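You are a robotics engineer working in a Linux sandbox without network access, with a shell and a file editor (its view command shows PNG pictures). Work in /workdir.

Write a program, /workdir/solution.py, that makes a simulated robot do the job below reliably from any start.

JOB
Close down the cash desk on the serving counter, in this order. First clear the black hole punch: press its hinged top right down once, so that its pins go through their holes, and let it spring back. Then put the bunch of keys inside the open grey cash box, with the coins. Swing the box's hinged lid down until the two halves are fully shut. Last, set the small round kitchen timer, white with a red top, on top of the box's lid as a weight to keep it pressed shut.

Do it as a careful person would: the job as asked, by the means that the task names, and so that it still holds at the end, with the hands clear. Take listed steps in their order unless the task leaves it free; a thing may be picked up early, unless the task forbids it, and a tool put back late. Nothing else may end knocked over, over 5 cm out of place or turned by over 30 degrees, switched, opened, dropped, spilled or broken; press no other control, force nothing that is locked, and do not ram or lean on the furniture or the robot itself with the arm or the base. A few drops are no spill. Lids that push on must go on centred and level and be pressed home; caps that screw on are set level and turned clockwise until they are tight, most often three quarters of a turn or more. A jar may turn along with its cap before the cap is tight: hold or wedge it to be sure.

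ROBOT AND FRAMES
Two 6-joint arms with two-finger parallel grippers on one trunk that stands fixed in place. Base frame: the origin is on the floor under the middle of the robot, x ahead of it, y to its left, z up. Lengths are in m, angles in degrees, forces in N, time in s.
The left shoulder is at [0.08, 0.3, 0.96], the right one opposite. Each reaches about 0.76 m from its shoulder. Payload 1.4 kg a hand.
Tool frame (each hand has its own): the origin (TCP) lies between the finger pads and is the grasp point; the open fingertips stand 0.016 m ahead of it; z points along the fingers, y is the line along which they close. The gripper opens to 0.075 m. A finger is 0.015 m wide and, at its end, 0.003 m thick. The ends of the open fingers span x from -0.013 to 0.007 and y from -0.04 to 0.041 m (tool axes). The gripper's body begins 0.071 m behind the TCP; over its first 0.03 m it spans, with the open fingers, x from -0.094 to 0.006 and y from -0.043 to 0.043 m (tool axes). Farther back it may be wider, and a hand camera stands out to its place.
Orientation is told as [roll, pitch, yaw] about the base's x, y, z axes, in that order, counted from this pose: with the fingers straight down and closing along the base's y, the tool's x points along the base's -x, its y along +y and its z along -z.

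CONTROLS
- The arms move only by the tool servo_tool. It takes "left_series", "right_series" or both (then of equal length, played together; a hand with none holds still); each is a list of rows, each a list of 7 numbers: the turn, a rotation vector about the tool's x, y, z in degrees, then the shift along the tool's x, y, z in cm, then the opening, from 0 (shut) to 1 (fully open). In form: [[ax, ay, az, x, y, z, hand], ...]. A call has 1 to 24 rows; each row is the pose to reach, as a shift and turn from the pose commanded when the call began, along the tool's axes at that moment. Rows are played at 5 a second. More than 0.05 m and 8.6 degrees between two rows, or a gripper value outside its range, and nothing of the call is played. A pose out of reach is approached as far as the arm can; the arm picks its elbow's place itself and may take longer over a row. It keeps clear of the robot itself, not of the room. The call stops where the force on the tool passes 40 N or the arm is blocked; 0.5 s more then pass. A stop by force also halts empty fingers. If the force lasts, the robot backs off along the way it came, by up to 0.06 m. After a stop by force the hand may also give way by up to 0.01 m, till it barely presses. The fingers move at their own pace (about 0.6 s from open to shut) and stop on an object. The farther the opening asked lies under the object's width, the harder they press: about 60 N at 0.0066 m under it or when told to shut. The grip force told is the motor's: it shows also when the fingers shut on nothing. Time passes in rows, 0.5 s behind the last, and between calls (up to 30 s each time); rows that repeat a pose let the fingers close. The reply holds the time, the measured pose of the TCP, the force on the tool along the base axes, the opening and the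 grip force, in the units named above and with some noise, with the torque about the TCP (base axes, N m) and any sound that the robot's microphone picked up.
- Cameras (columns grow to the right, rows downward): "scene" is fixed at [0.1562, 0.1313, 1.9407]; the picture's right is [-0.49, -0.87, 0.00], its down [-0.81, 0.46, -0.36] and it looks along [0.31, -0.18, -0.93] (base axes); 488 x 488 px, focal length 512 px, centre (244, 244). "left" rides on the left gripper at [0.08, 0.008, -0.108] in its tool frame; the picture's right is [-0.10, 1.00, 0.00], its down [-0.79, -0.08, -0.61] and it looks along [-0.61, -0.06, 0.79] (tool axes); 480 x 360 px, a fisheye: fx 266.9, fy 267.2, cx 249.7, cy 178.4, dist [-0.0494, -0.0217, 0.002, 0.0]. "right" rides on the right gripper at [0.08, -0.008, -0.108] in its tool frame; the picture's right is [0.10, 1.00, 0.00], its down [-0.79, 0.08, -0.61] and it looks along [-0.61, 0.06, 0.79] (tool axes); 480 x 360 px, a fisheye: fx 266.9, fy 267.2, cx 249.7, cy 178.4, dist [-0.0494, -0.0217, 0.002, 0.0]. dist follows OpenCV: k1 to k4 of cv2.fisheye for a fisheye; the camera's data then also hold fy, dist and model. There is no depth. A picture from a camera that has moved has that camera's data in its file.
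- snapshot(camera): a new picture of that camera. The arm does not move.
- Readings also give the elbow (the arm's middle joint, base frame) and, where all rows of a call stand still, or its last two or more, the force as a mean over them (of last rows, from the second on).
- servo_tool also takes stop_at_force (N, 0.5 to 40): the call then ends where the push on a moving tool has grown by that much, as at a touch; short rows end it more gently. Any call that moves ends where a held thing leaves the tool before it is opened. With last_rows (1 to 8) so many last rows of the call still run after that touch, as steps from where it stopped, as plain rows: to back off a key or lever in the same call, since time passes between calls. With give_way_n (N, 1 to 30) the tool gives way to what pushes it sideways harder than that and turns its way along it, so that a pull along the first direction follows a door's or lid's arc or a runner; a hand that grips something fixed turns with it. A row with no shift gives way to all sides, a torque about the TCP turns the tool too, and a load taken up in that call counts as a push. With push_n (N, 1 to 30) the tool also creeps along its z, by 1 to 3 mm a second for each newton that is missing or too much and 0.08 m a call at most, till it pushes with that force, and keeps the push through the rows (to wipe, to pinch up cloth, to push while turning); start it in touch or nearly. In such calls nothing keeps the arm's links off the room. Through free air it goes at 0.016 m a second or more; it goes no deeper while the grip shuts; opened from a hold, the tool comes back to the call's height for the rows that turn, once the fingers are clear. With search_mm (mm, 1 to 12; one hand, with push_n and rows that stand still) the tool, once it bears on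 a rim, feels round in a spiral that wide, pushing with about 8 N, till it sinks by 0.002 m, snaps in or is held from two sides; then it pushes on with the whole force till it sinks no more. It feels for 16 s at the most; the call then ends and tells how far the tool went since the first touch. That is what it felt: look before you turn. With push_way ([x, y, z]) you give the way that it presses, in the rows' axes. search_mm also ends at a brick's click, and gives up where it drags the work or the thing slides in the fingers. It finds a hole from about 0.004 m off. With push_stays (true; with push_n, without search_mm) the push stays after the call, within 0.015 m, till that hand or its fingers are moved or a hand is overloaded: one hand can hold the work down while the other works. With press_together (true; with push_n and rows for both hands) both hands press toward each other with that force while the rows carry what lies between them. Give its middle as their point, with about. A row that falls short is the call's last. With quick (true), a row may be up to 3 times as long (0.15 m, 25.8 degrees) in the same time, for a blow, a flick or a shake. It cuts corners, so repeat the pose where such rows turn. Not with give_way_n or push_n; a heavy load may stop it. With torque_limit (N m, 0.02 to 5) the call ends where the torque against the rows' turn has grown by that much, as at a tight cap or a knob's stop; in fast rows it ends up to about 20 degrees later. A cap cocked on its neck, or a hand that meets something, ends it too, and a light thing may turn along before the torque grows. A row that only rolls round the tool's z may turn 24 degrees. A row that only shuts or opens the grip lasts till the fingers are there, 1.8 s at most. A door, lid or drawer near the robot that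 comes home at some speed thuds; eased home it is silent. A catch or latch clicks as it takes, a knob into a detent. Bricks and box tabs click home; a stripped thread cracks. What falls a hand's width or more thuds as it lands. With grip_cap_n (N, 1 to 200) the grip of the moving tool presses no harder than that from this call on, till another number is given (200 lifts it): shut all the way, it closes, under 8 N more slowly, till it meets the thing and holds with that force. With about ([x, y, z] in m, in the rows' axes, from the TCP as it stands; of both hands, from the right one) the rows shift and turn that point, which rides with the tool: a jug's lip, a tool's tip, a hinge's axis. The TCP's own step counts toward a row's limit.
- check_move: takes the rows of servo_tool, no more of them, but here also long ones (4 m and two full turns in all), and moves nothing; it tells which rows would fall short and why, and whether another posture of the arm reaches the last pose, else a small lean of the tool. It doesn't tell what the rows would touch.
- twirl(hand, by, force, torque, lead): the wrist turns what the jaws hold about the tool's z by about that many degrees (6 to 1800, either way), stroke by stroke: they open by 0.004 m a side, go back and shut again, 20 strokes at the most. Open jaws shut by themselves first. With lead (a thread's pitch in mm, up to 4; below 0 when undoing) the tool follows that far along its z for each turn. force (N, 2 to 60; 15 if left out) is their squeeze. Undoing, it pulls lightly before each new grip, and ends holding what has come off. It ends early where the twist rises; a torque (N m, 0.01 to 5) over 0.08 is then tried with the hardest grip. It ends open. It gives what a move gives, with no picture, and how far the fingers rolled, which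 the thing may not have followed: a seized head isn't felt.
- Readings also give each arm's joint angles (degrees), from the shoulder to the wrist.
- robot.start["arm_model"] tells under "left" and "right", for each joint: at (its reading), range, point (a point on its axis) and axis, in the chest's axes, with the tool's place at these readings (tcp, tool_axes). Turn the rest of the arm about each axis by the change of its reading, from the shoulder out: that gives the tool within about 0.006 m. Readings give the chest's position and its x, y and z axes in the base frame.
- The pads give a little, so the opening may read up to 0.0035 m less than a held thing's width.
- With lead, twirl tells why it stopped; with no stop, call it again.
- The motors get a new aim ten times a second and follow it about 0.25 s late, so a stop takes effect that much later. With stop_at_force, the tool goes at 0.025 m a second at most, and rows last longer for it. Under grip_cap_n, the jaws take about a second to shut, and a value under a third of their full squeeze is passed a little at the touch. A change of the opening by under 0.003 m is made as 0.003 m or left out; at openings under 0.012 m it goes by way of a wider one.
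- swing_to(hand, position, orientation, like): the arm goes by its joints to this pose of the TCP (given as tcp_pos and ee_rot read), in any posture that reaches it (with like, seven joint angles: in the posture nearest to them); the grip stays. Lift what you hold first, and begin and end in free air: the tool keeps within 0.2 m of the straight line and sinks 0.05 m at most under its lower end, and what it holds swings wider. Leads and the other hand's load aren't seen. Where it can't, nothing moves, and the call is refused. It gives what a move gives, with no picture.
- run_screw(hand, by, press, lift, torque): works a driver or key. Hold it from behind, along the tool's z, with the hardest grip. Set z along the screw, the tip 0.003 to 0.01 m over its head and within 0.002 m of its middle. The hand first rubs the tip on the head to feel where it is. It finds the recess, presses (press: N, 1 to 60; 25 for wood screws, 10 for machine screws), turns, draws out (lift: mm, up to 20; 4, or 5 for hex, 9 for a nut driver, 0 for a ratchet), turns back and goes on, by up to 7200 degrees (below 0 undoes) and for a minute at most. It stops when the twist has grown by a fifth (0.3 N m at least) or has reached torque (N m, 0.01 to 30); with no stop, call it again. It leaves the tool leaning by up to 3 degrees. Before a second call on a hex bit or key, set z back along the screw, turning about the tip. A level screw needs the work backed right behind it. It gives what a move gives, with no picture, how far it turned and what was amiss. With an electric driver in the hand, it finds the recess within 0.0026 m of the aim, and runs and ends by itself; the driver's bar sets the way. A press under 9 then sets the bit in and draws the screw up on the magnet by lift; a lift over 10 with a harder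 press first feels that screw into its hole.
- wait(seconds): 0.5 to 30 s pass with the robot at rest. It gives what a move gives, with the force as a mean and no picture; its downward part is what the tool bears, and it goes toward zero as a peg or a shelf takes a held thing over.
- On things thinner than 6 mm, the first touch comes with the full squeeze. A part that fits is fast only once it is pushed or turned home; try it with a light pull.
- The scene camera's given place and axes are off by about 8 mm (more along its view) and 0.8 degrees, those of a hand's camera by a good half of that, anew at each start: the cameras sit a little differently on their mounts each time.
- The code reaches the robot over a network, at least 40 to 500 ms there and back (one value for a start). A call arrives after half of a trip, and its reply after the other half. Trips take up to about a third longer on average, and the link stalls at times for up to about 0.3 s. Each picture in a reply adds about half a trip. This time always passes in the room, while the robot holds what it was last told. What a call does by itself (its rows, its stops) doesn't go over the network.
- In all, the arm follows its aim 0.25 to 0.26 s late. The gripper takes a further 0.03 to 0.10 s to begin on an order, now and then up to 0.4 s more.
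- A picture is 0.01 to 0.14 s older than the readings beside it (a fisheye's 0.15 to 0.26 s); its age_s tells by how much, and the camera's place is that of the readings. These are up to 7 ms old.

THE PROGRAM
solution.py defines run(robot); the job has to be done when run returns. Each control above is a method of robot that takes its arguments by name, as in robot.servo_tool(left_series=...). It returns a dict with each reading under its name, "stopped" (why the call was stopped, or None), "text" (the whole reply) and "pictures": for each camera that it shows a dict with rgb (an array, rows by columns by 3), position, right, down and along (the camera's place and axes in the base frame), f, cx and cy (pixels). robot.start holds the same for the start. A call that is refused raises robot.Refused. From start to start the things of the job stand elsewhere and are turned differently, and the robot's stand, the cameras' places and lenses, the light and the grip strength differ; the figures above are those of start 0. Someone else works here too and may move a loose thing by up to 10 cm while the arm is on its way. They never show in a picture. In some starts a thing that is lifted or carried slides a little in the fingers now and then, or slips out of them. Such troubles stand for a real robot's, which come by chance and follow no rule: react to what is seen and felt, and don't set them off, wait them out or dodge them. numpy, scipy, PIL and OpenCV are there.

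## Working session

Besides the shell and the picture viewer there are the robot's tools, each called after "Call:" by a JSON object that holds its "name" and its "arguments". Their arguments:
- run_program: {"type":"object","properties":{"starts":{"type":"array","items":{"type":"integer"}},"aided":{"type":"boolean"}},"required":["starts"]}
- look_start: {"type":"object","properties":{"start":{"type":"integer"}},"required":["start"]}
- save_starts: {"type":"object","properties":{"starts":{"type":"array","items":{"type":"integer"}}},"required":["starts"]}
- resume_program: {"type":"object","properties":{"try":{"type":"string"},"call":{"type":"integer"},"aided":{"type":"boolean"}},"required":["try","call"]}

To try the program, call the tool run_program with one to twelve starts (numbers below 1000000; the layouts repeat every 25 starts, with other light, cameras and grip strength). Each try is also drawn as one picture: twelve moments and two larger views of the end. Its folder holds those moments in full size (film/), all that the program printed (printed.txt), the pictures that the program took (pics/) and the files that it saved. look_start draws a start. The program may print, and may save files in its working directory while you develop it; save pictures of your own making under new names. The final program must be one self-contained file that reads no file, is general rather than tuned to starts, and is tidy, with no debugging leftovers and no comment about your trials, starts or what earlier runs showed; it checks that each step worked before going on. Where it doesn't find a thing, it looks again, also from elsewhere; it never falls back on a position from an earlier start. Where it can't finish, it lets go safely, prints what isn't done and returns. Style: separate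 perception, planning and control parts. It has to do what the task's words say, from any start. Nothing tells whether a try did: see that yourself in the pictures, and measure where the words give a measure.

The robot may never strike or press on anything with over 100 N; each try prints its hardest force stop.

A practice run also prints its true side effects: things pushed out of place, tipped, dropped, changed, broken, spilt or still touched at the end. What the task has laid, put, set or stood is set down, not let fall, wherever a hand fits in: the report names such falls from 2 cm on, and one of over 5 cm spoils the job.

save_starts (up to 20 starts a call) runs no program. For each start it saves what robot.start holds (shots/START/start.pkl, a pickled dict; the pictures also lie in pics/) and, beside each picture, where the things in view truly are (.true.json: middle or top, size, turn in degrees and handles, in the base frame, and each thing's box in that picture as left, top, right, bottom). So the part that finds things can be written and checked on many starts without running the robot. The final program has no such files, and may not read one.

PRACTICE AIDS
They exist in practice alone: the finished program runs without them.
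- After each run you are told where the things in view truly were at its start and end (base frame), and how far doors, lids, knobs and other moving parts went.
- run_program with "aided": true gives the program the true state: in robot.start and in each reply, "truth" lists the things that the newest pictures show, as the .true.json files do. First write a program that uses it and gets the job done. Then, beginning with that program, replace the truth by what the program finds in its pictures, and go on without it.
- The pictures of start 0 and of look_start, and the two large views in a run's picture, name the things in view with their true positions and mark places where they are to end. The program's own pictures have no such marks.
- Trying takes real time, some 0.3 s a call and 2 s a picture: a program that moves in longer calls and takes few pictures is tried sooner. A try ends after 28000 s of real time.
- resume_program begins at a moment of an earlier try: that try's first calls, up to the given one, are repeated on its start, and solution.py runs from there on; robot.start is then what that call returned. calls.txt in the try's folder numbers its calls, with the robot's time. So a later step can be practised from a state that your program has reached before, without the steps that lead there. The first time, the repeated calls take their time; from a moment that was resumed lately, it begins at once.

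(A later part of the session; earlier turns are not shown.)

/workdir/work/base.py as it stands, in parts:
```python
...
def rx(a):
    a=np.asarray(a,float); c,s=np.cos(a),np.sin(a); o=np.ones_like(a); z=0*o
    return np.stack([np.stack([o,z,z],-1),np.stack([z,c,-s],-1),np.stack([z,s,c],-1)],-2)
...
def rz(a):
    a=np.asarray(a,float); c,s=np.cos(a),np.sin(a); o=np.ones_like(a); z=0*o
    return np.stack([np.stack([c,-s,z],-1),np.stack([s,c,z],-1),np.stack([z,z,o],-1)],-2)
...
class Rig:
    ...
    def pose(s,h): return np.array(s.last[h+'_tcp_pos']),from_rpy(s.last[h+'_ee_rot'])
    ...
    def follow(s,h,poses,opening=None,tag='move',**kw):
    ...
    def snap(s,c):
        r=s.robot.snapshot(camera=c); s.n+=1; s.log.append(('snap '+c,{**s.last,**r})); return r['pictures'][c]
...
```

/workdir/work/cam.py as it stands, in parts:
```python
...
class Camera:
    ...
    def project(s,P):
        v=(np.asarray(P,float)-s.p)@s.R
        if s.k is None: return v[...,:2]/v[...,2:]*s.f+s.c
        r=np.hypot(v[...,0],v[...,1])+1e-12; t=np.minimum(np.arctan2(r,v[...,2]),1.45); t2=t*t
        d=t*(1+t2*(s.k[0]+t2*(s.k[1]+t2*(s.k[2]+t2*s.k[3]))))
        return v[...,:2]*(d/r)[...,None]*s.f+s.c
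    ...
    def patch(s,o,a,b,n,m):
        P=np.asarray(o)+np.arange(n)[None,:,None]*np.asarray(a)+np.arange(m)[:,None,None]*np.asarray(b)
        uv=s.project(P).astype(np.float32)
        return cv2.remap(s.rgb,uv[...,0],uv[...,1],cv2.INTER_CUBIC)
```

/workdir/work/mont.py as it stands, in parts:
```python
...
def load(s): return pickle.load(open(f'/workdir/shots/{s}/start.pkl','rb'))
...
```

View /workdir/work/a.png

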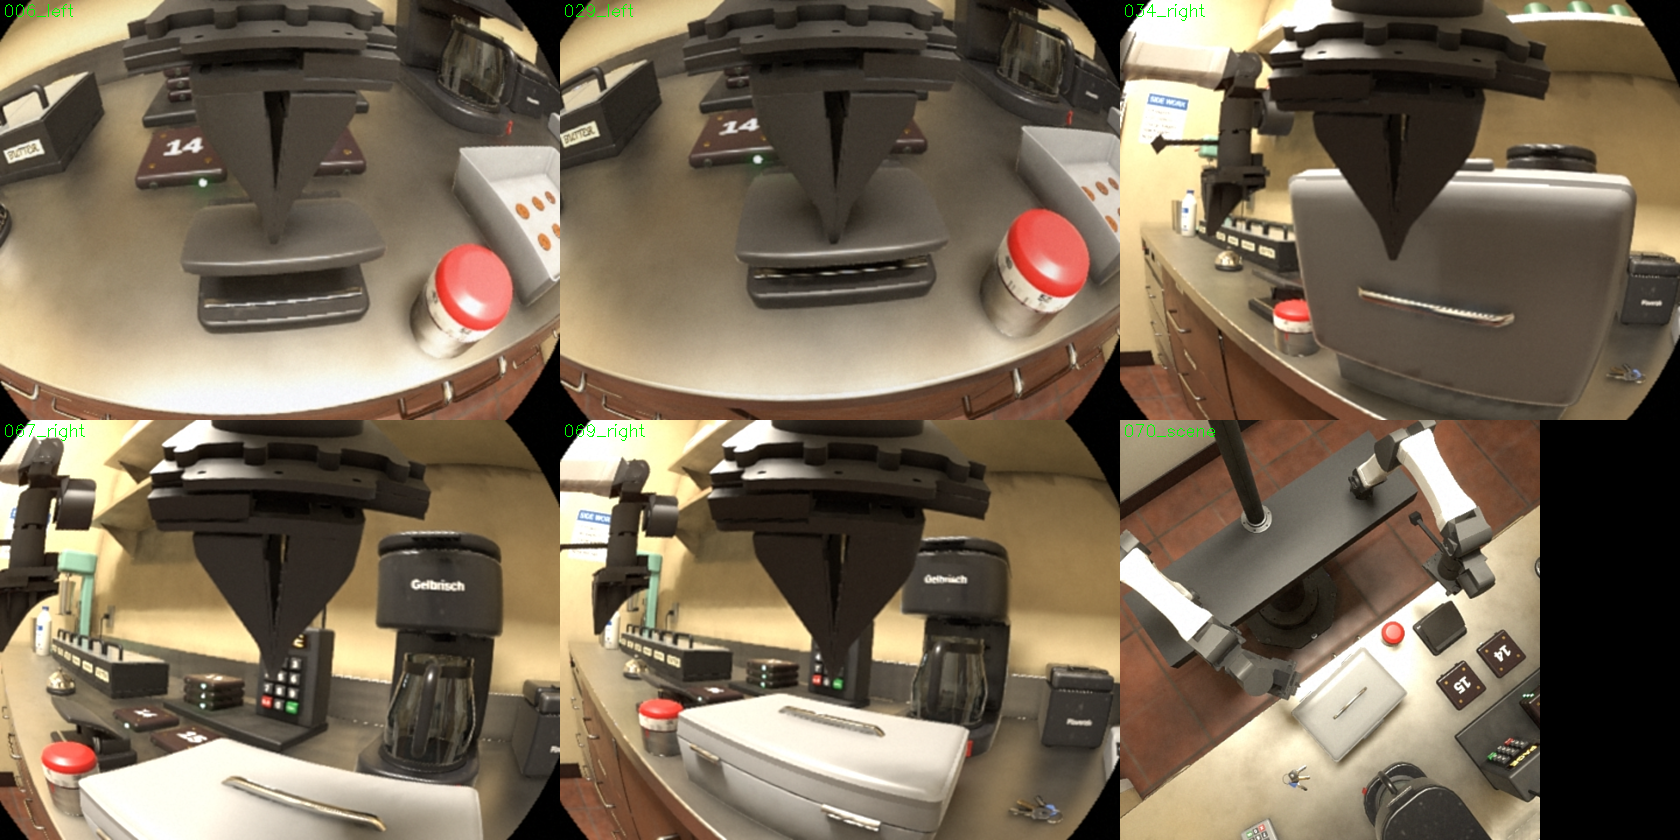

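```bash
cd /workdir; cat > work/ov.py <<'E'
import sys; sys.path.insert(0,'/workdir/work')
from base import *; from cam import *
from scipy.optimize import least_squares
def rrect(hx,hy,r,n=6):
    pts=[]
    for k,(sx,sy) in enumerate(((1,1),(-1,1),(-1,-1),(1,-1))):
        for a in np.linspace(0,np.pi/2,n)+k*np.pi/2: pts.append((sx*(hx-r)+r*np.cos(a),sy*(hy-r)+r*np.sin(a)))
    pts=np.array(pts+pts[:1]); out=[]
    for a,b in zip(pts[:-1],pts[1:]):
        m=max(1,int(np.linalg.norm(b-a)/0.005)); out+=[a+(b-a)*t/m for t in range(m)]
    return np.array(out)
def curves(x,y,yaw,ang):
    B=rz(np.radians(yaw)); o=np.array([x,y,0.88]); r=rrect(.125,.082,.012); r[:,1]+=0.000
    out=[o+np.c_[r,np.full(len(r),z)]@B.T for z in (0,0.053)]
    Lr=rx(-np.radians(ang))
    for n in (0.001,0.03):
        out.append(o+((np.c_[r,np.full(len(r),n)]-(0,0.086,0))@Lr.T+(0,0.086,0.054))@B.T)
    return out
def draw(C,cs,k=2):
    im=cv2.resize(C.rgb,None,fx=k,fy=k,interpolation=cv2.INTER_CUBIC)
    for c in cs:
        for u in C.project(c): cv2.circle(im,tuple(int(round(v)) for v in (u+0.5)*k-0.5),1,(0,255,0),-1)
    return im
def blobs(rgb):
    f=rgb.astype(float); m=((f[...,0]-f[...,2])/(f[...,0]+10)>0.5)&(f[...,0]>110)&(f[...,1]>0.35*f[...,0])&(f[...,1]<0.7*f[...,0])
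    m=cv2.morphologyEx(m.astype(np.uint8),cv2.MORPH_CLOSE,np.ones((3,3)))
    n,l,st,c=cv2.connectedComponentsWithStats(m)
    return c[1:][(st[1:,4]>25)&(st[1:,4]<500)]
if __name__=='__main__':
    L=pickle.load(open('/workdir/runs/004_start0/log.pkl','rb'))
    coins=np.array([[0.484,-0.126],[0.483,-0.076],[0.481,-0.026],[0.48,0.024],[0.534,-0.124],[0.533,-0.074],[0.531,-0.024],[0.53,0.026]])
    coins=np.c_[coins,np.full(8,0.886)]
    ims=[]
    for i,c in ((5,'left'),(15,'left'),(21,'right'),(34,'left')):
        C=Camera(L[i-1][1]['pictures'][c])
        im=draw(C,curves(0.507,-0.05,-93,105)+[coins,np.array([[0.489,0.132,0.88],[0.489,0.132,0.94],[0.483,.26,.952],[.481,-.286,.883]])],1.8)
        ims.append(im[::-1,::-1])
    cv2.imwrite('/workdir/work/a.png',np.vstack([np.hstack(ims[:2]),np.hstack(ims[2:])])[...,::-1])
E
python3 work/ov.py
```

```text
(no output)
```

View /workdir/work/a.png

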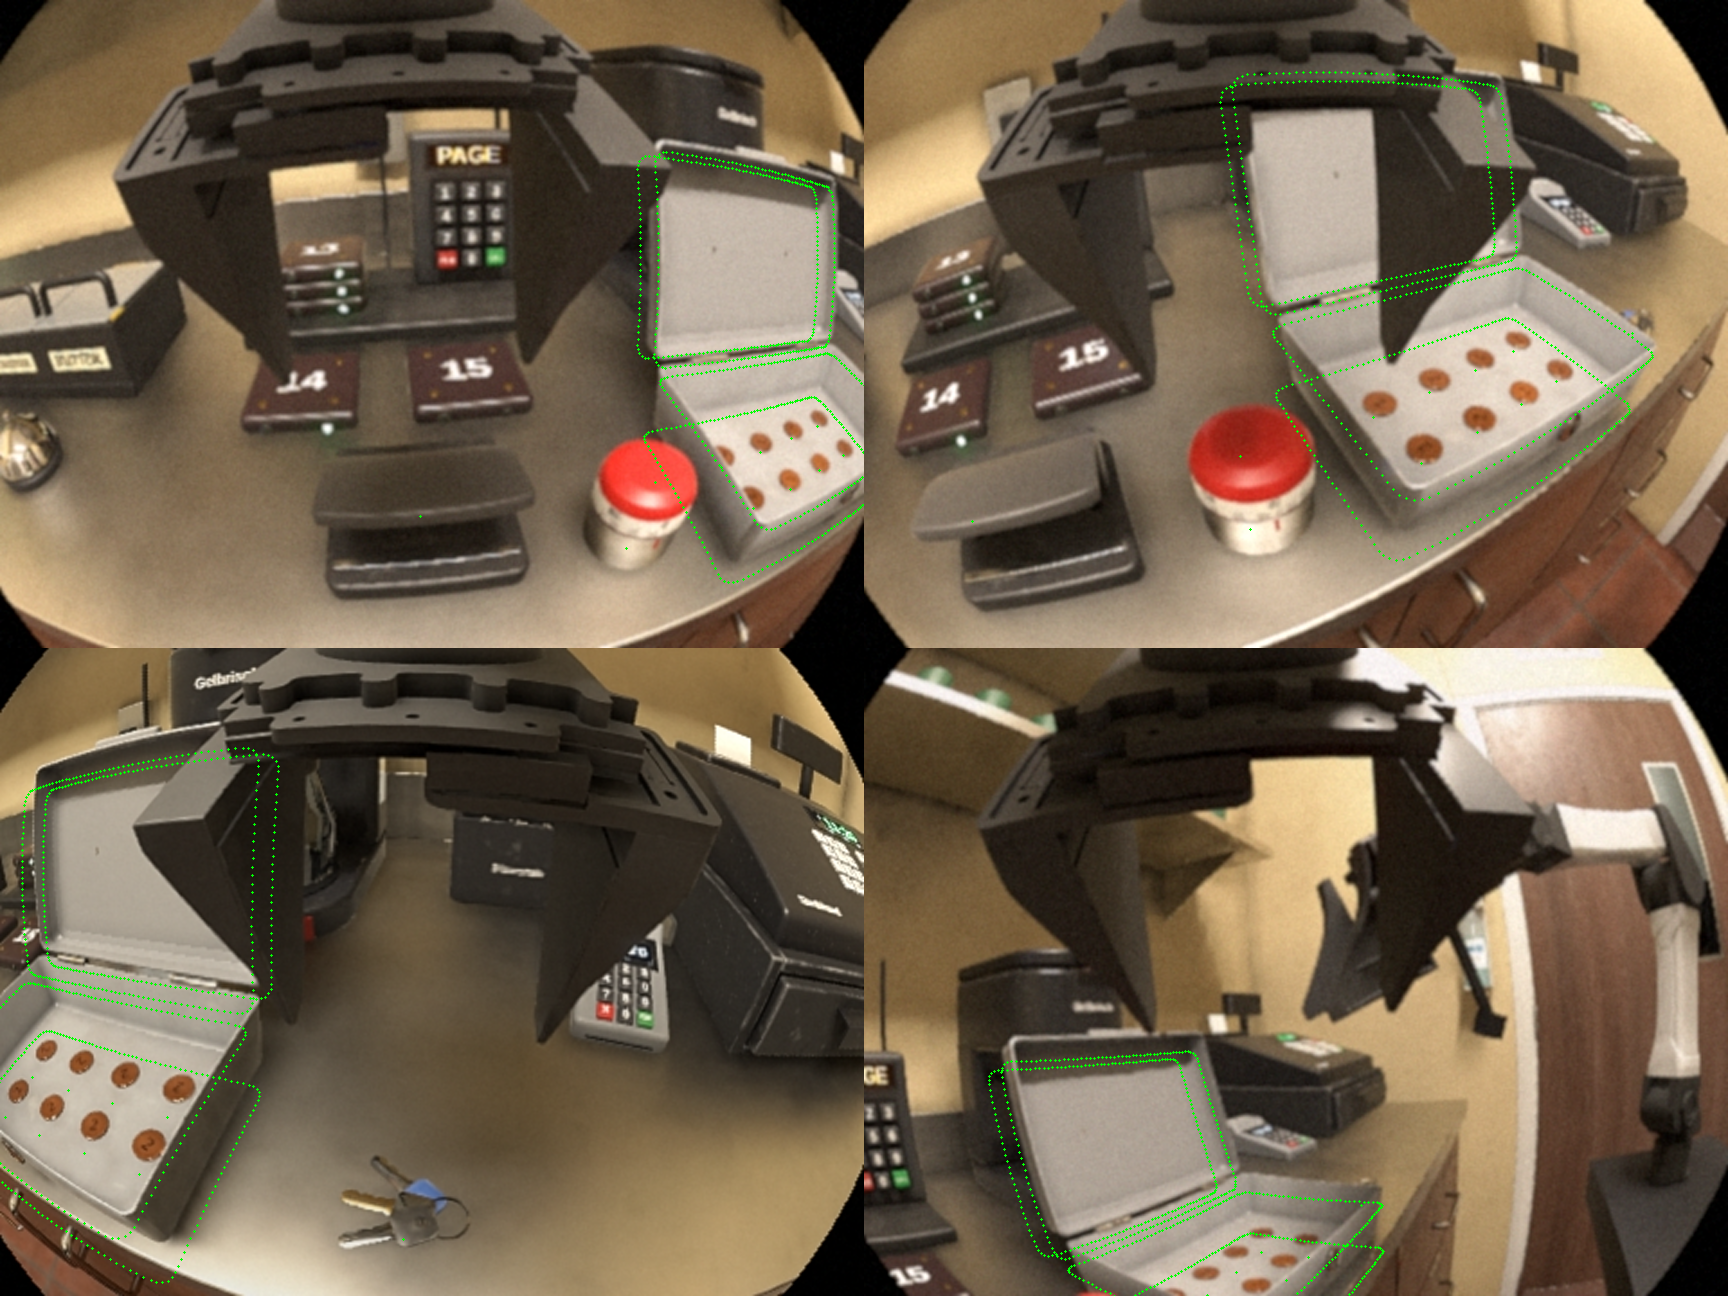

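```bash
cd /workdir; python3 - <<'E'
import sys; sys.path.insert(0,'/workdir/work')
from base import *; from cam import *
L=pickle.load(open('/workdir/runs/004_start0/log.pkl','rb'))
out=[]
for i in (21,23,25):
    r=L[i-1][1]; C=Camera(r['pictures']['right'])
    B=rz(np.radians(82)); s=0.0002
    im=C.patch(np.array([.481,-.286,.884])-0.06*B[:,0]+0.06*B[:,1],B[:,0]*s,-B[:,1]*s,600,600)
    for k in range(0,600,50):
        im[k,::6]=(0,255,0); im[::6,k]=(0,255,0)
    im[300,::2]=(255,0,0); im[::2,300]=(255,0,0)
    out.append(im)
cv2.imwrite('/workdir/work/a.png',np.hstack(out)[...,::-1])
E
```

```text
(no output)
```

View /workdir/work/a.png

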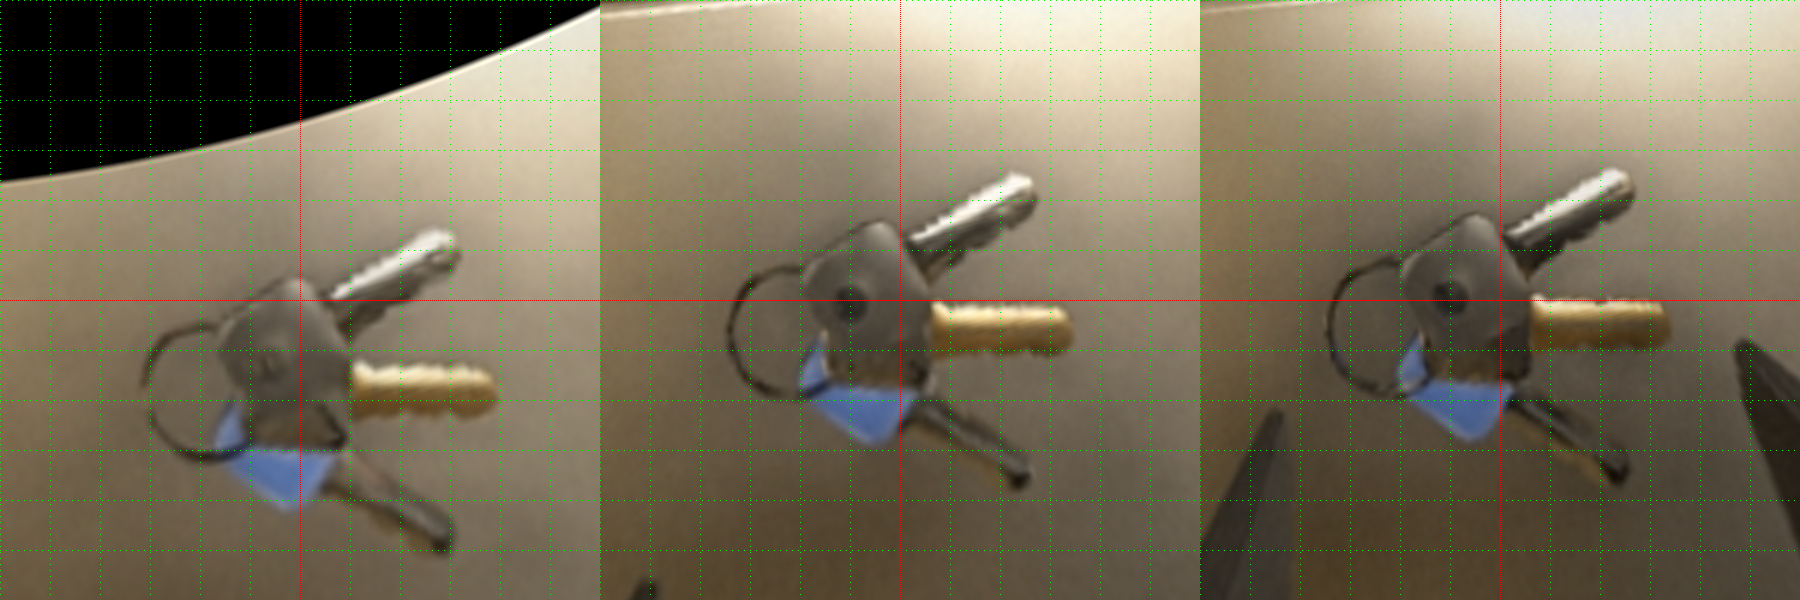

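```bash
cd /workdir; cat > work/e3.py <<'E'
def truth(r):
    o={}
    for t in r.get('truth',[]):
        if 'centre' in t: o[t['name']]=t
    return o
def run(robot):
    g=Rig(robot); g.open['right']=0
    def ang(c='scene'):
        g.snap(c); return truth(g.log[-1][1]).get('cash box lid',{}).get('now')
    a0=ang()
    for k in range(12):
        p,R=g.pose('right')
        r=g.follow('right',[(p+(0.003,0,0),R)])
        A=[ang()]
        while A[-1]>1 and len(A)<30 and (len(A)<2 or A[-1]<A[-2]): A.append(ang())
        print(r['clock'],A)
        if A[-1]<1: break
    print(robot.wait(seconds=0.5)['text'][-100:])
E
cat work/base.py work/e3.py > solution.py; sed -n 42,44p runs/005_start14/calls.txt
```

```text
42 49.3 s servo_tool
43 49.6 s snapshot
44 51.5 s servo_tool
```

Call:
{"name": "resume_program", "arguments": {"try": "runs/005_start14", "call": 42, "aided": true}}

```text
start 14: the program ran to its end; ended at 56 s after 11 calls; force stops 0; side effects: none; picture: runs/006_start14/film.png
truly, at the start (base frame, m): hole punch lever middle [0.51, 0.21, 0.938], turned to -0.0 degrees (shut 0.0, open 16.0); bunch of keys middle [0.599, -0.328, 0.883], turned 54.0 degrees; cash box top [0.528, -0.107, 0.884], turned 96.0 degrees; cash box lid middle [0.399, -0.121, 1.014], turned to 105.0 degrees (shut 0.0, open 105.0); kitchen timer middle [0.453, 0.093, 0.897], turned -64.0 degrees; hole punch middle [0.52, 0.21, 0.899], turned -90.0 degrees; coin middle [0.517, -0.185, 0.885], turned 40.0 degrees; dial middle [0.453, 0.093, 0.928], turned to 0.0 degrees (shut 0.0, open 355.0); coin middle [0.508, -0.136, 0.885], turned 0.0 degrees; coin middle [0.566, -0.176, 0.885], turned -160.0 degrees; coin middle [0.499, -0.087, 0.885],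 turned -40.0 degrees; cash box middle [0.528, -0.107, 0.906], turned 96.0 degrees; coin middle [0.557, -0.127, 0.885], turned 160.0 degrees; coin middle [0.49, -0.038, 0.885], turned -80.0 degrees; coin middle [0.548, -0.078, 0.885], turned 120.0 degrees; coin middle [0.539, -0.029, 0.885], turned 80.0 degrees
truly, at the end (base frame, m): hole punch lever middle [0.51, 0.21, 0.938], turned to -0.0 degrees (shut 0.0, open 16.0); bunch of keys middle [0.599, -0.328, 0.883], turned 54.0 degrees; cash box lid middle [0.53, -0.107, 0.956], turned to -0.0 degrees (shut 0.0, open 105.0); kitchen timer middle [0.453, 0.093, 0.897], turned -64.0 degrees; dial middle [0.453, 0.093, 0.928], turned to 0.0 degrees (shut 0.0, open 355.0); hole punch middle [0.52, 0.21, 0.899], turned -90.0 degrees; cash box middle [0.528, -0.107, 0.906], turned 96.0 degrees; guest pager middle [0.67, 0.3, 0.89], turned -90.0 degrees; guest pager middle [0.67, 0.16, 0.89], turned -90.0 degrees; coffee machine switch middle [0.725, -0.208, 0.898], turned to -7.0 degrees (shut -7.0, open 7.0); coffee jug middle [0.782, -0.15, 0.986], turned 180.0 degrees; desk bell middle [0.57, 0.57, 0.911], turned 90.0 degrees; coffee machine lid middle [0.848, -0.149, 1.186], turned to -0.0 degrees (shut 0.0, open 100.0); coffee machine middle [0.842, -0.15, 1.027], turned -90.0 degrees; card reader cancel key middle [0.64, -0.461, 0.905], slid to -0.0 (shut 0.0, open 0.002)
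truly, parts that move: hole punch lever turns from 0 (shut) to 16 (open) degrees: -0 at the start, -0 to 14.4 on the way, -0 at the end; cash box lid turns from 0 (shut) to 105 (open) degrees: 105 at the start, -0 to 105 on the way, -0 at the end; dial turns from 0 (shut) to 355 (open) degrees: 0 at the start, 0 to 0 on the way, 0 at the end; coffee machine switch turns from -7 (shut) to 7 (open) degrees: -7 at the start, -7 to -7 on the way, -7 at the end; coffee machine lid turns from 0 (shut) to 100 (open) degrees: -0 at the start, -0 to -0 on the way, -0 at the end; card reader cancel key slides from 0 (shut) to 2 (open) mm: -0 at the start, -0 to -0 on the way, -0 at the end
2 move  ([0.4474, -0.1194, 1.0919], [-0.5, -50.5, 35.5], 'F', [-5.0, -0.5, -2.7], 0.0, 39.7)
50.7 [74.7, 74.7]
5 move  ([0.4509, -0.12, 1.0918], [-0.7, -50.5, 35.5], 'F', [-4.0, 0.1, -3.6], 0.0, 39.4)
52.4 [73.4, 73.4]
8 move  ([0.4541, -0.1191, 1.0919], [-0.7, -50.5, 35.5], 'F', [-4.1, -0.5, -3.2], 0.0, 39.1)
54.1 [42.3, -0.0]
est position: [0.0, -0.0001, 0.9601]
chest axes: [[1.0, 0.0, 0.0], [0.0, 1.0, 0.0], [0.0, 0.0, 1.0]]
```

```bash
cd /workdir; python3 - <<'E'
import cv2,numpy as np
def c(f,x0,y0,w,h,k,g=1.0):
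    im=cv2.imread(f)[::-1,::-1][y0:y0+h,x0:x0+w]
    im=(255*(im/255.)**g).astype(np.uint8)
    return cv2.resize(im,None,fx=k,fy=k,interpolation=cv2.INTER_CUBIC)
a=c('runs/005_start14/pics/069_right.png',50,210,320,150,3.5,1.5)
b=c('runs/004_start0/pics/019_left.png',0,125,270,175,3.0,0.7)[:525,:680]
d=c('runs/004_start0/pics/013_left.png',170,50,160,160,3.3,0.55)[:525]
e=c('runs/004_start0/pics/010_left.png',110,110,200,160,3.3,0.6)[:525]
f=c('runs/005_start14/pics/006_left.png',140,150,200,160,3.3,0.8)[:525]
r2=np.hstack([d,e,f]); r1=np.hstack([a,b]); W=min(r1.shape[1],r2.shape[1])
cv2.imwrite('work/a.png',np.vstack([r1[:,:W],r2[:,:W]]))
E
```

```text
(no output)
```

View /workdir/work/a.png

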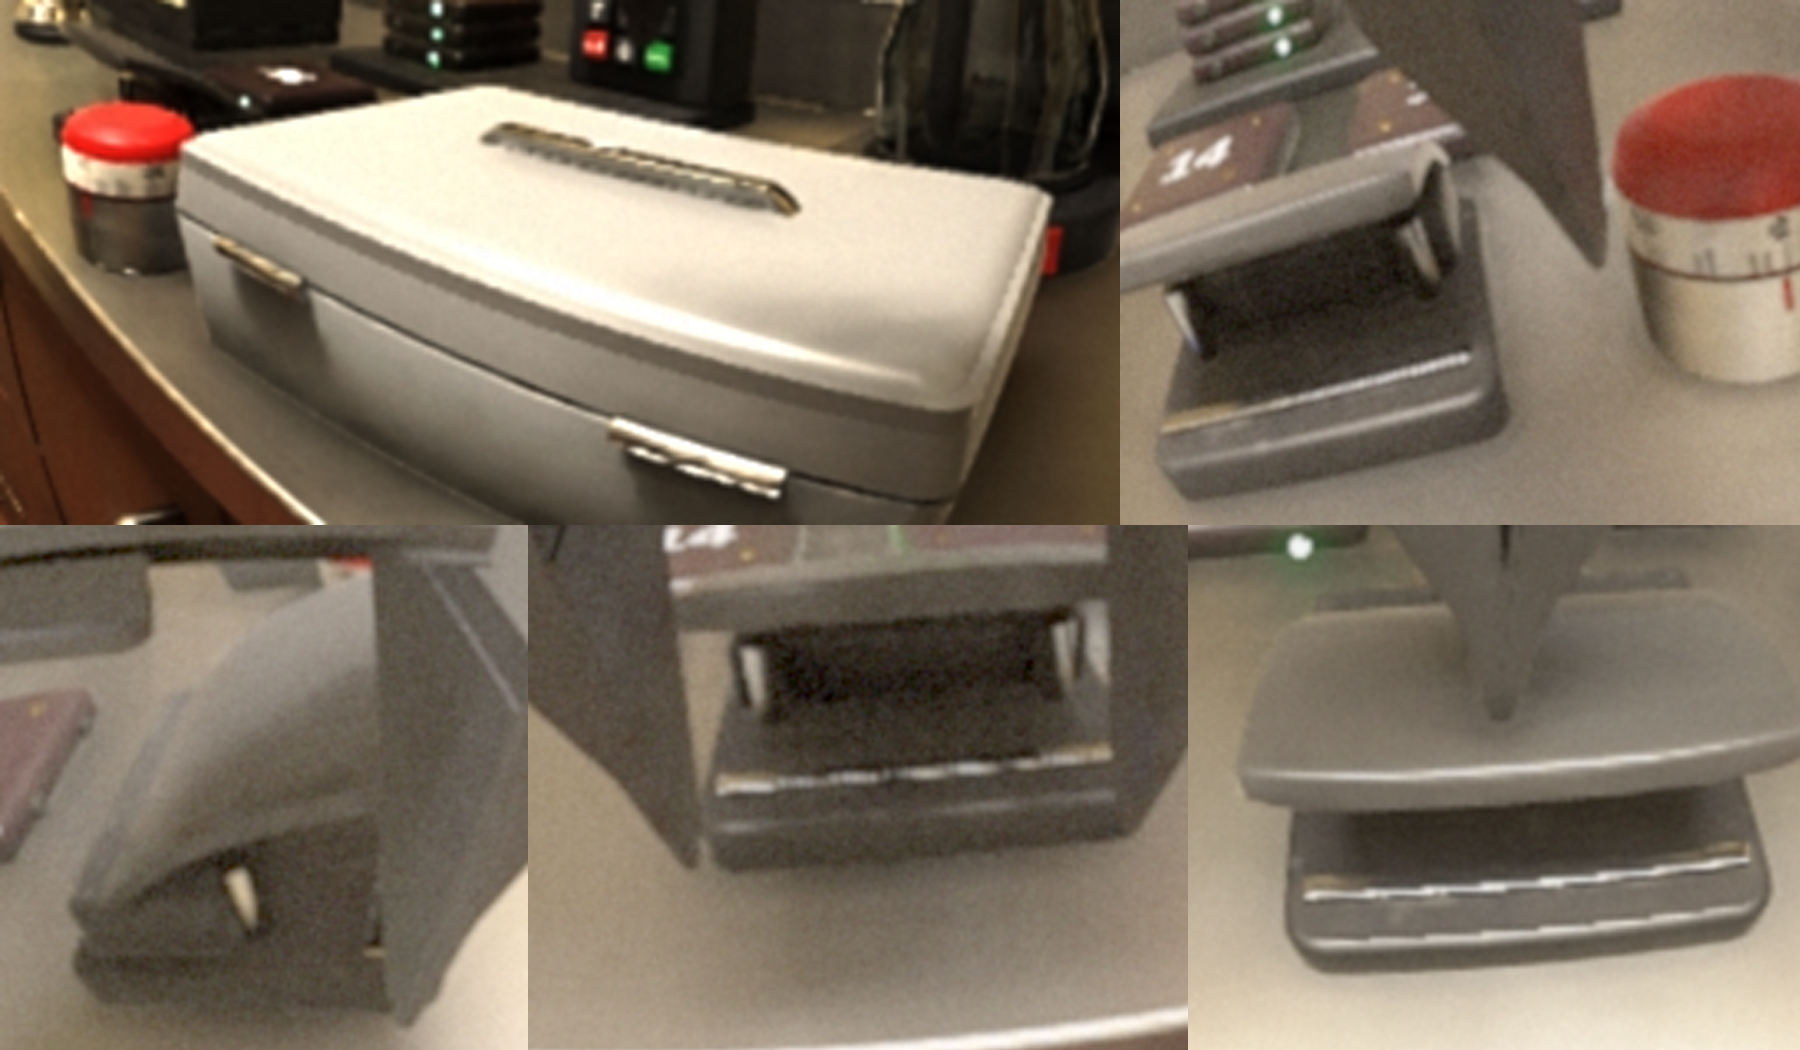

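```bash
cd /workdir; mkdir -p src; cat > src/a_geometry.py <<'E'
"""Close down the cash desk: clear the punch, stow the keys, shut the box, weight its lid.

The file has five parts: geometry, the shapes of things, perception, planning and control.
All lengths are in metres and all poses in the robot's base frame.
"""
from dataclasses import dataclass, replace

import cv2
import numpy as np
from scipy.spatial import ConvexHull
from scipy.spatial.transform import Rotation

# ======================================================================================
# Geometry
# ======================================================================================

UP = np.array([0.0, 0.0, 1.0])
FINGERS_DOWN = np.diag([-1.0, 1.0, -1.0])
RNG = np.random.default_rng(0)


def unit(v):
    return v / (np.linalg.norm(v, axis=-1, keepdims=True) + 1e-12)


def turn(axis, degrees):
    """Rotation matrices about the coordinate axis 0, 1 or 2."""
    angle = np.radians(np.asarray(degrees, float))
    i, j = (axis + 1) % 3, (axis + 2) % 3
    m = np.zeros(angle.shape + (3, 3))
    m[..., axis, axis] = 1.0
    m[..., i, i] = m[..., j, j] = np.cos(angle)
    m[..., j, i] = np.sin(angle)
    m[..., i, j] = -np.sin(angle)
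    return m


def from_rotvec(degrees):
    return Rotation.from_rotvec(degrees, degrees=True).as_matrix()


def to_rotvec(matrix):
    return Rotation.from_matrix(matrix).as_rotvec(degrees=True)


def pointing(azimuth, tilt, roll=0.0, lean=0.0):
    """Tool axes for fingers raised by `tilt` from straight down, toward `azimuth`."""
    return turn(2, azimuth) @ turn(0, lean) @ turn(1, -np.asarray(tilt)) @ turn(2, roll) @ FINGERS_DOWN


@dataclass
class Pose:
    """A place `p` and axes `R`; both may carry leading axes for a batch of poses."""
    p: np.ndarray
    R: np.ndarray

    def __getitem__(self, index):
        return Pose(self.p[index], self.R[index])

    def __matmul__(self, other):
        return Pose(self.at(other.p), self.R @ other.R)

    def at(self, point):
        """One local point, or one for each pose of the batch, in the outer frame."""
        return self.p + (self.R @ np.asarray(point, float)[..., None])[..., 0]

    def apply(self, points):
        """A list of local points in the outer frame, for each pose of the batch."""
        return self.p[..., None, :] + points @ np.swapaxes(self.R, -1, -2)

    def inverse(self):
        back = np.swapaxes(self.R, -1, -2)
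        return Pose(-(back @ self.p[..., None])[..., 0], back)

    def shifted(self, shift):
        return Pose(self.p + shift, self.R)

    @property
    def yaw(self):
        return np.degrees(np.arctan2(self.R[..., 1, 0], self.R[..., 0, 0]))


def standing(x, y, z, yaw=0.0):
    return Pose(np.stack(np.broadcast_arrays(x, y, z), -1).astype(float), turn(2, yaw + 0.0 * np.asarray(x)))


def stack(poses):
    return Pose(np.array([q.p for q in poses]), np.array([q.R for q in poses]))


def between(a, b, step, turn_step):
    """Poses on the straight way from a (left out) to b."""
    swing = to_rotvec(a.R.T @ b.R)
    count = int(np.ceil(max(np.linalg.norm(b.p - a.p) / step, np.linalg.norm(swing) / turn_step, 1.0)))
    return [Pose(a.p + t * (b.p - a.p), a.R @ from_rotvec(t * swing)) for t in np.arange(1, count + 1) / count]


def rounded_rectangle(half_x, half_y, radius, z, per_corner=4):
    """Corners of a level loop, counter-clockwise."""
    angle = np.radians(np.add.outer([0, 90, 180, 270], np.linspace(0, 90, per_corner))).ravel()
    sign = np.repeat([[1, 1], [-1, 1], [-1, -1], [1, -1]], per_corner, axis=0)
    xy = sign * [half_x - radius, half_y - radius] + radius * np.c_[np.cos(angle), np.sin(angle)]
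    return np.c_[xy, np.full(len(xy), z)]


def circle(radius, z, count=32):
    angle = np.linspace(0, 2 * np.pi, count, endpoint=False)
    return np.c_[radius * np.cos(angle), radius * np.sin(angle), np.full(count, z)]


def cuboid(xs, ys, zs):
    return np.array([(x, y, z) for x in xs for y in ys for z in zs], float)


def sample_line(corners, spacing, closed=False):
    """Evenly spaced points along a polyline, and its direction at each of them."""
    corners = np.asarray(corners, float)
    if closed:
        corners = np.vstack([corners, corners[:1]])
    legs = np.diff(corners, axis=0)
    run = np.r_[0.0, np.cumsum(np.linalg.norm(legs, axis=1))]
    count = max(1, round(run[-1] / spacing))
    marks = (np.arange(count) + 0.5) * run[-1] / count
    leg = np.searchsorted(run, marks) - 1
    return corners[leg] + unit(legs[leg]) * (marks - run[leg])[:, None], unit(legs[leg])


class Solid:
    """The convex hull of some points."""

    def __init__(self, *points):
        points = np.vstack(points)
        hull = ConvexHull(points)
        self.points = points[hull.vertices]
        self.planes = np.unique(hull.equations.round(6), axis=0)

    def moved(self, pose):
        return Solid(pose.apply(self.points))

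    def outline(self, eye):
        """Corners of the silhouette as seen from `eye`, clockwise in a picture."""
        rays = self.points - eye
        ahead = unit(unit(rays).mean(0))
        right = unit(np.cross(ahead, np.eye(3)[np.argmin(np.abs(ahead))]))
        flat = np.c_[rays @ right, rays @ np.cross(ahead, right)] / np.maximum(rays @ ahead, 1e-4)[:, None]
        return self.points[ConvexHull(flat).vertices]

    def hides(self, points, eye, grow):
        """Which points the solid, grown by `grow`, hides from `eye`."""
        at_point = points @ self.planes[:, :3].T + self.planes[:, 3] - grow
        at_eye = eye @ self.planes[:, :3].T + self.planes[:, 3] - grow
        crossing = at_point / np.where(np.abs(at_point - at_eye) < 1e-9, 1e-9, at_point - at_eye)
        enters = np.where(at_point > 0, crossing, 0.0).max(1)
        leaves = np.where(at_eye > 0, crossing, 1.0).min(1)
        return (enters < leaves) & ~((at_point > 0) & (at_eye > 0)).any(1)
E
cat > src/c_vision.py <<'E'


# ======================================================================================
# Perception
# ======================================================================================

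class View:
    """A picture with its camera."""

    def __init__(self, picture):
        self.rgb = picture["rgb"]
        u, _, v = np.linalg.svd(np.array([picture["right"], picture["down"], picture["along"]], float).T)
        self.pose = Pose(np.array(picture["position"], float), u @ v)
        self.focal = np.array([picture["f"], picture.get("fy", picture["f"])])
        self.centre = np.array([picture["cx"], picture["cy"]]) - 0.5
        self.lens = np.array(picture["dist"]) if picture.get("model") == "fisheye" else None
        self.blind = np.zeros(self.rgb.shape[:2], bool)

    def _stretch(self, angle):
        k, s = self.lens, angle * angle
        return 1 + s * (k[0] + s * (k[1] + s * (k[2] + s * k[3])))

    def project(self, points):
        v = (points - self.pose.p) @ self.pose.R
        if self.lens is None:
            return v[..., :2] / np.maximum(v[..., 2:], 1e-3) * self.focal + self.centre
        off = np.hypot(v[..., 0], v[..., 1]) + 1e-12
        angle = np.minimum(np.arctan2(off, v[..., 2]), 1.5)
        return v[..., :2] * (angle * self._stretch(angle) / off)[..., None] * self.focal + self.centre

    def rays(self, pixels):
        flat = (np.asarray(pixels, float) - self.centre) / self.focal
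        if self.lens is None:
            return unit(np.concatenate([flat, np.ones_like(flat[..., :1])], -1)) @ self.pose.R.T
        angle = radius = np.linalg.norm(flat, axis=-1, keepdims=True)
        for _ in range(10):
            angle = np.minimum(radius / self._stretch(angle), 1.5)
        return np.concatenate([unit(flat) * np.sin(angle), np.cos(angle)], -1) @ self.pose.R.T

    def on_level(self, pixels, z):
        rays = self.rays(pixels)
        return self.pose.p + rays * (z - self.pose.p[2]) / np.minimum(rays[..., 2:], -1e-3)

    def sample(self, image, points, outside=0):
        """The image's values at a two-dimensional array of points."""
        pixels = self.project(points).astype(np.float32)
        return cv2.remap(image, pixels, None, cv2.INTER_LINEAR, borderValue=outside)

    def sees(self, points):
        return self.sample(self.blind.astype(np.float32), points[None], 1)[0] < 0.01

    def cover(self, solids, pad):
        """Mark what lies behind these solids as not seen."""
        mask = np.zeros(self.blind.shape, np.uint8)
        for solid in solids:
            border = self.project(sample_line(solid.outline(self.pose.p), 0.003, closed=True)[0])
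            cv2.fillPoly(mask, [border.round().astype(np.int32)], 1)
        self.blind |= cv2.dilate(mask, cv2.getStructuringElement(cv2.MORPH_ELLIPSE, (2 * pad + 1,) * 2)) > 0

    def log_colours(self):
        return np.log(cv2.GaussianBlur(self.rgb.astype(np.float32), (0, 0), 0.8) + 25.0)


class EdgeMap:
    """How well each pixel passes for an edge of each direction, at several blurs.

    With `signed`, only edges count where the image falls toward the outside of a shape.
    """
    BINS = 24
    BLURS = (8.0, 4.0, 2.0, 1.0)

    def __init__(self, view, image, typical, signed=False):
        self.view = view
        image = np.atleast_3d(image)
        gx, gy = (np.atleast_3d(cv2.Scharr(image, cv2.CV_32F, *d, scale=1 / 32)) for d in ((1, 0), (0, 1)))
        xx, xy, yy = (gx * gx).mean(2), (gx * gy).mean(2), (gy * gy).mean(2)
        size = np.sqrt(xx + yy)
        if signed:
            facing = np.arctan2(-gy.mean(2), -gx.mean(2))
        else:
            facing = 0.5 * np.arctan2(2 * xy, xx - yy)
        rows, cols = np.indices(size.shape, dtype=np.float32)
        dx, dy = 1.5 * np.cos(facing), 1.5 * np.sin(facing)
        beside = np.maximum(*(cv2.remap(size, cols + s * dx, rows + s * dy, cv2.INTER_LINEAR) for s in (1, -1)))
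        crest = np.clip((size - beside) / (0.15 * size + 1e-6) + 0.5, 0, 1)
        strength = crest * size ** 2 / (size ** 2 + typical ** 2) * ~view.blind
        layers = []
        for k in range(self.BINS if signed else self.BINS // 2):
            agree = np.cos(facing - np.float32(2 * np.pi * k / self.BINS))
            layers.append(strength * (np.maximum(agree, 0) if signed else agree) ** 16)
        self.height, self.count = size.shape[0], len(layers)
        self.maps = {blur: np.vstack([cv2.GaussianBlur(layer, (0, 0), blur) for layer in layers]) * (0.6 + blur)
                     for blur in self.BLURS}

    def response(self, poses, points, directions, blur=1.0):
        """The edge response at each model point, for each pose of a batch."""
        pixels = self.view.project(poses.apply(points))
        way = self.view.project(poses.apply(points + 0.001 * directions)) - pixels
        layer = np.round(np.arctan2(-way[..., 0], way[..., 1]) * self.BINS / (2 * np.pi)) % self.count
        inside = (pixels[..., 1] > 0) & (pixels[..., 1] < self.height - 1)
        pixels[..., 1] += layer * self.height
        return inside * cv2.remap(self.maps[blur], pixels.astype(np.float32), None, cv2.INTER_LINEAR)


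def search(score, spread, blurs=EdgeMap.BLURS, count=500, prior=0.01):
    """The small correction that maximises score(batch, blur), by the cross-entropy method."""
    spread = np.asarray(spread, float)
    mean, shape = np.zeros(len(spread)), np.eye(len(spread))
    best = mean
    for blur in np.repeat(blurs, 4):
        batch = np.vstack([best, RNG.multivariate_normal(mean, shape, count)])
        value = score(batch * spread, blur) - prior * (batch ** 2).sum(1)
        elite = batch[np.argsort(-value)[:count // 12]]
        best, mean = elite[0], elite.mean(0)
        shape = 1.6 * np.cov(elite.T) + 0.1 * shape
    return best * spread


def visible_edges(solids, creases, eye, spacing):
    """Points and directions along the outlines of the solids and along sharp creases."""
    loops = [solid.outline(eye) for solid in solids] + list(creases)
    points, directions = (np.vstack(part) for part in zip(*(sample_line(c, spacing, True) for c in loops)))
    seen = ~np.any([solid.hides(points, eye, -0.0012) for solid in solids], axis=0)
    return points[seen], directions[seen]
E
cat > work/dev.py <<'E'
import sys,pickle,json,glob,time,os
import numpy as np, cv2
sys.path.insert(0,'/workdir/work')
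def loadsrc(g,upto='z'):
    for f in sorted(glob.glob('/workdir/src/*.py')):
        if os.path.basename(f)[0]<=upto: exec(compile(open(f).read(),f,'exec'),g)
def start(s): return pickle.load(open(f'/workdir/shots/{s}/start.pkl','rb'))
def things(lst):
    o={'coins':[]}
    for t in lst:
        if t['name']=='coin': o['coins'].append(t['centre'])
        elif 'centre' in t: o[t['name']]=t
    return o
def true(s): return things(json.load(open(f'/workdir/shots/{s}/pics/000_scene.true.json'))['things'])
def log(n): return pickle.load(open(glob.glob(f'/workdir/runs/{n:03d}_*/log.pkl')[0],'rb'))
def dots(view,pts,k=2,im=None,col=(0,255,0),gamma=1.0):
    if im is None: im=cv2.resize((255*(view.rgb/255.)**gamma).astype(np.uint8),None,fx=k,fy=k,interpolation=cv2.INTER_CUBIC)
    for u in view.project(np.asarray(pts,float).reshape(-1,3)):
        x,y=((u+0.5)*k-0.5).round().astype(int)
        im[max(y,0):max(y+2,0),max(x,0):max(x+2,0)]=col
    return im
def show(ims,cols,name='a'):
    h=max(i.shape[0] for i in ims); w=max(i.shape[1] for i in ims); o=[]
    for i in ims:
        c=np.zeros((h,w,3),np.uint8); c[:i.shape[0],:i.shape[1]]=i if i.ndim==3 else i[...,None]; o.append(c)
    while len(o)%cols: o.append(0*o[0])
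    cv2.imwrite(f'/workdir/work/{name}.png',np.vstack([np.hstack(o[i:i+cols]) for i in range(0,len(o),cols)])[...,::-1])
E
cat > work/hand1.py <<'E'
from dev import *; loadsrc(globals())
# mean start picture per hand, with a pixel grid, plus shut fingers
ims=[]
for h in ('left','right'):
    m=np.median([start(s)['pictures'][h]['rgb'].astype(float) for s in range(40)],0)
    L=log(4); r=L[22][1] if h=='right' else L[4][1]
    for im in (r['pictures'][h]['rgb'],):
        im=cv2.resize((255*(im/255.)**0.6).astype(np.uint8)[120:,40:460],None,fx=2.2,fy=2.2,interpolation=cv2.INTER_CUBIC); ims.append(im)
for n,i,h in ((5,4,'left'),(4,41,'right')):
    im=log(n)[i][1]['pictures'][h]['rgb']
    ims.append(cv2.resize((255*(im/255.)**0.6).astype(np.uint8)[120:,40:460],None,fx=2.2,fy=2.2,interpolation=cv2.INTER_CUBIC))
for im in ims:
    for x in range(40,460,20):
        im[::8,int((x-40+.5)*2.2)]=(0,255,0); cv2.putText(im,str(x),(int((x-40)*2.2)-10,10),0,0.35,(0,255,0),1)
    for y in range(120,360,20):
        im[int((y-120+.5)*2.2),::8]=(0,255,0); cv2.putText(im,str(y),(0,int((y-120)*2.2)+4),0,0.35,(0,255,0),1)
show(ims,2)
E
cd work; python3 hand1.py
```

```text
(no output)
```

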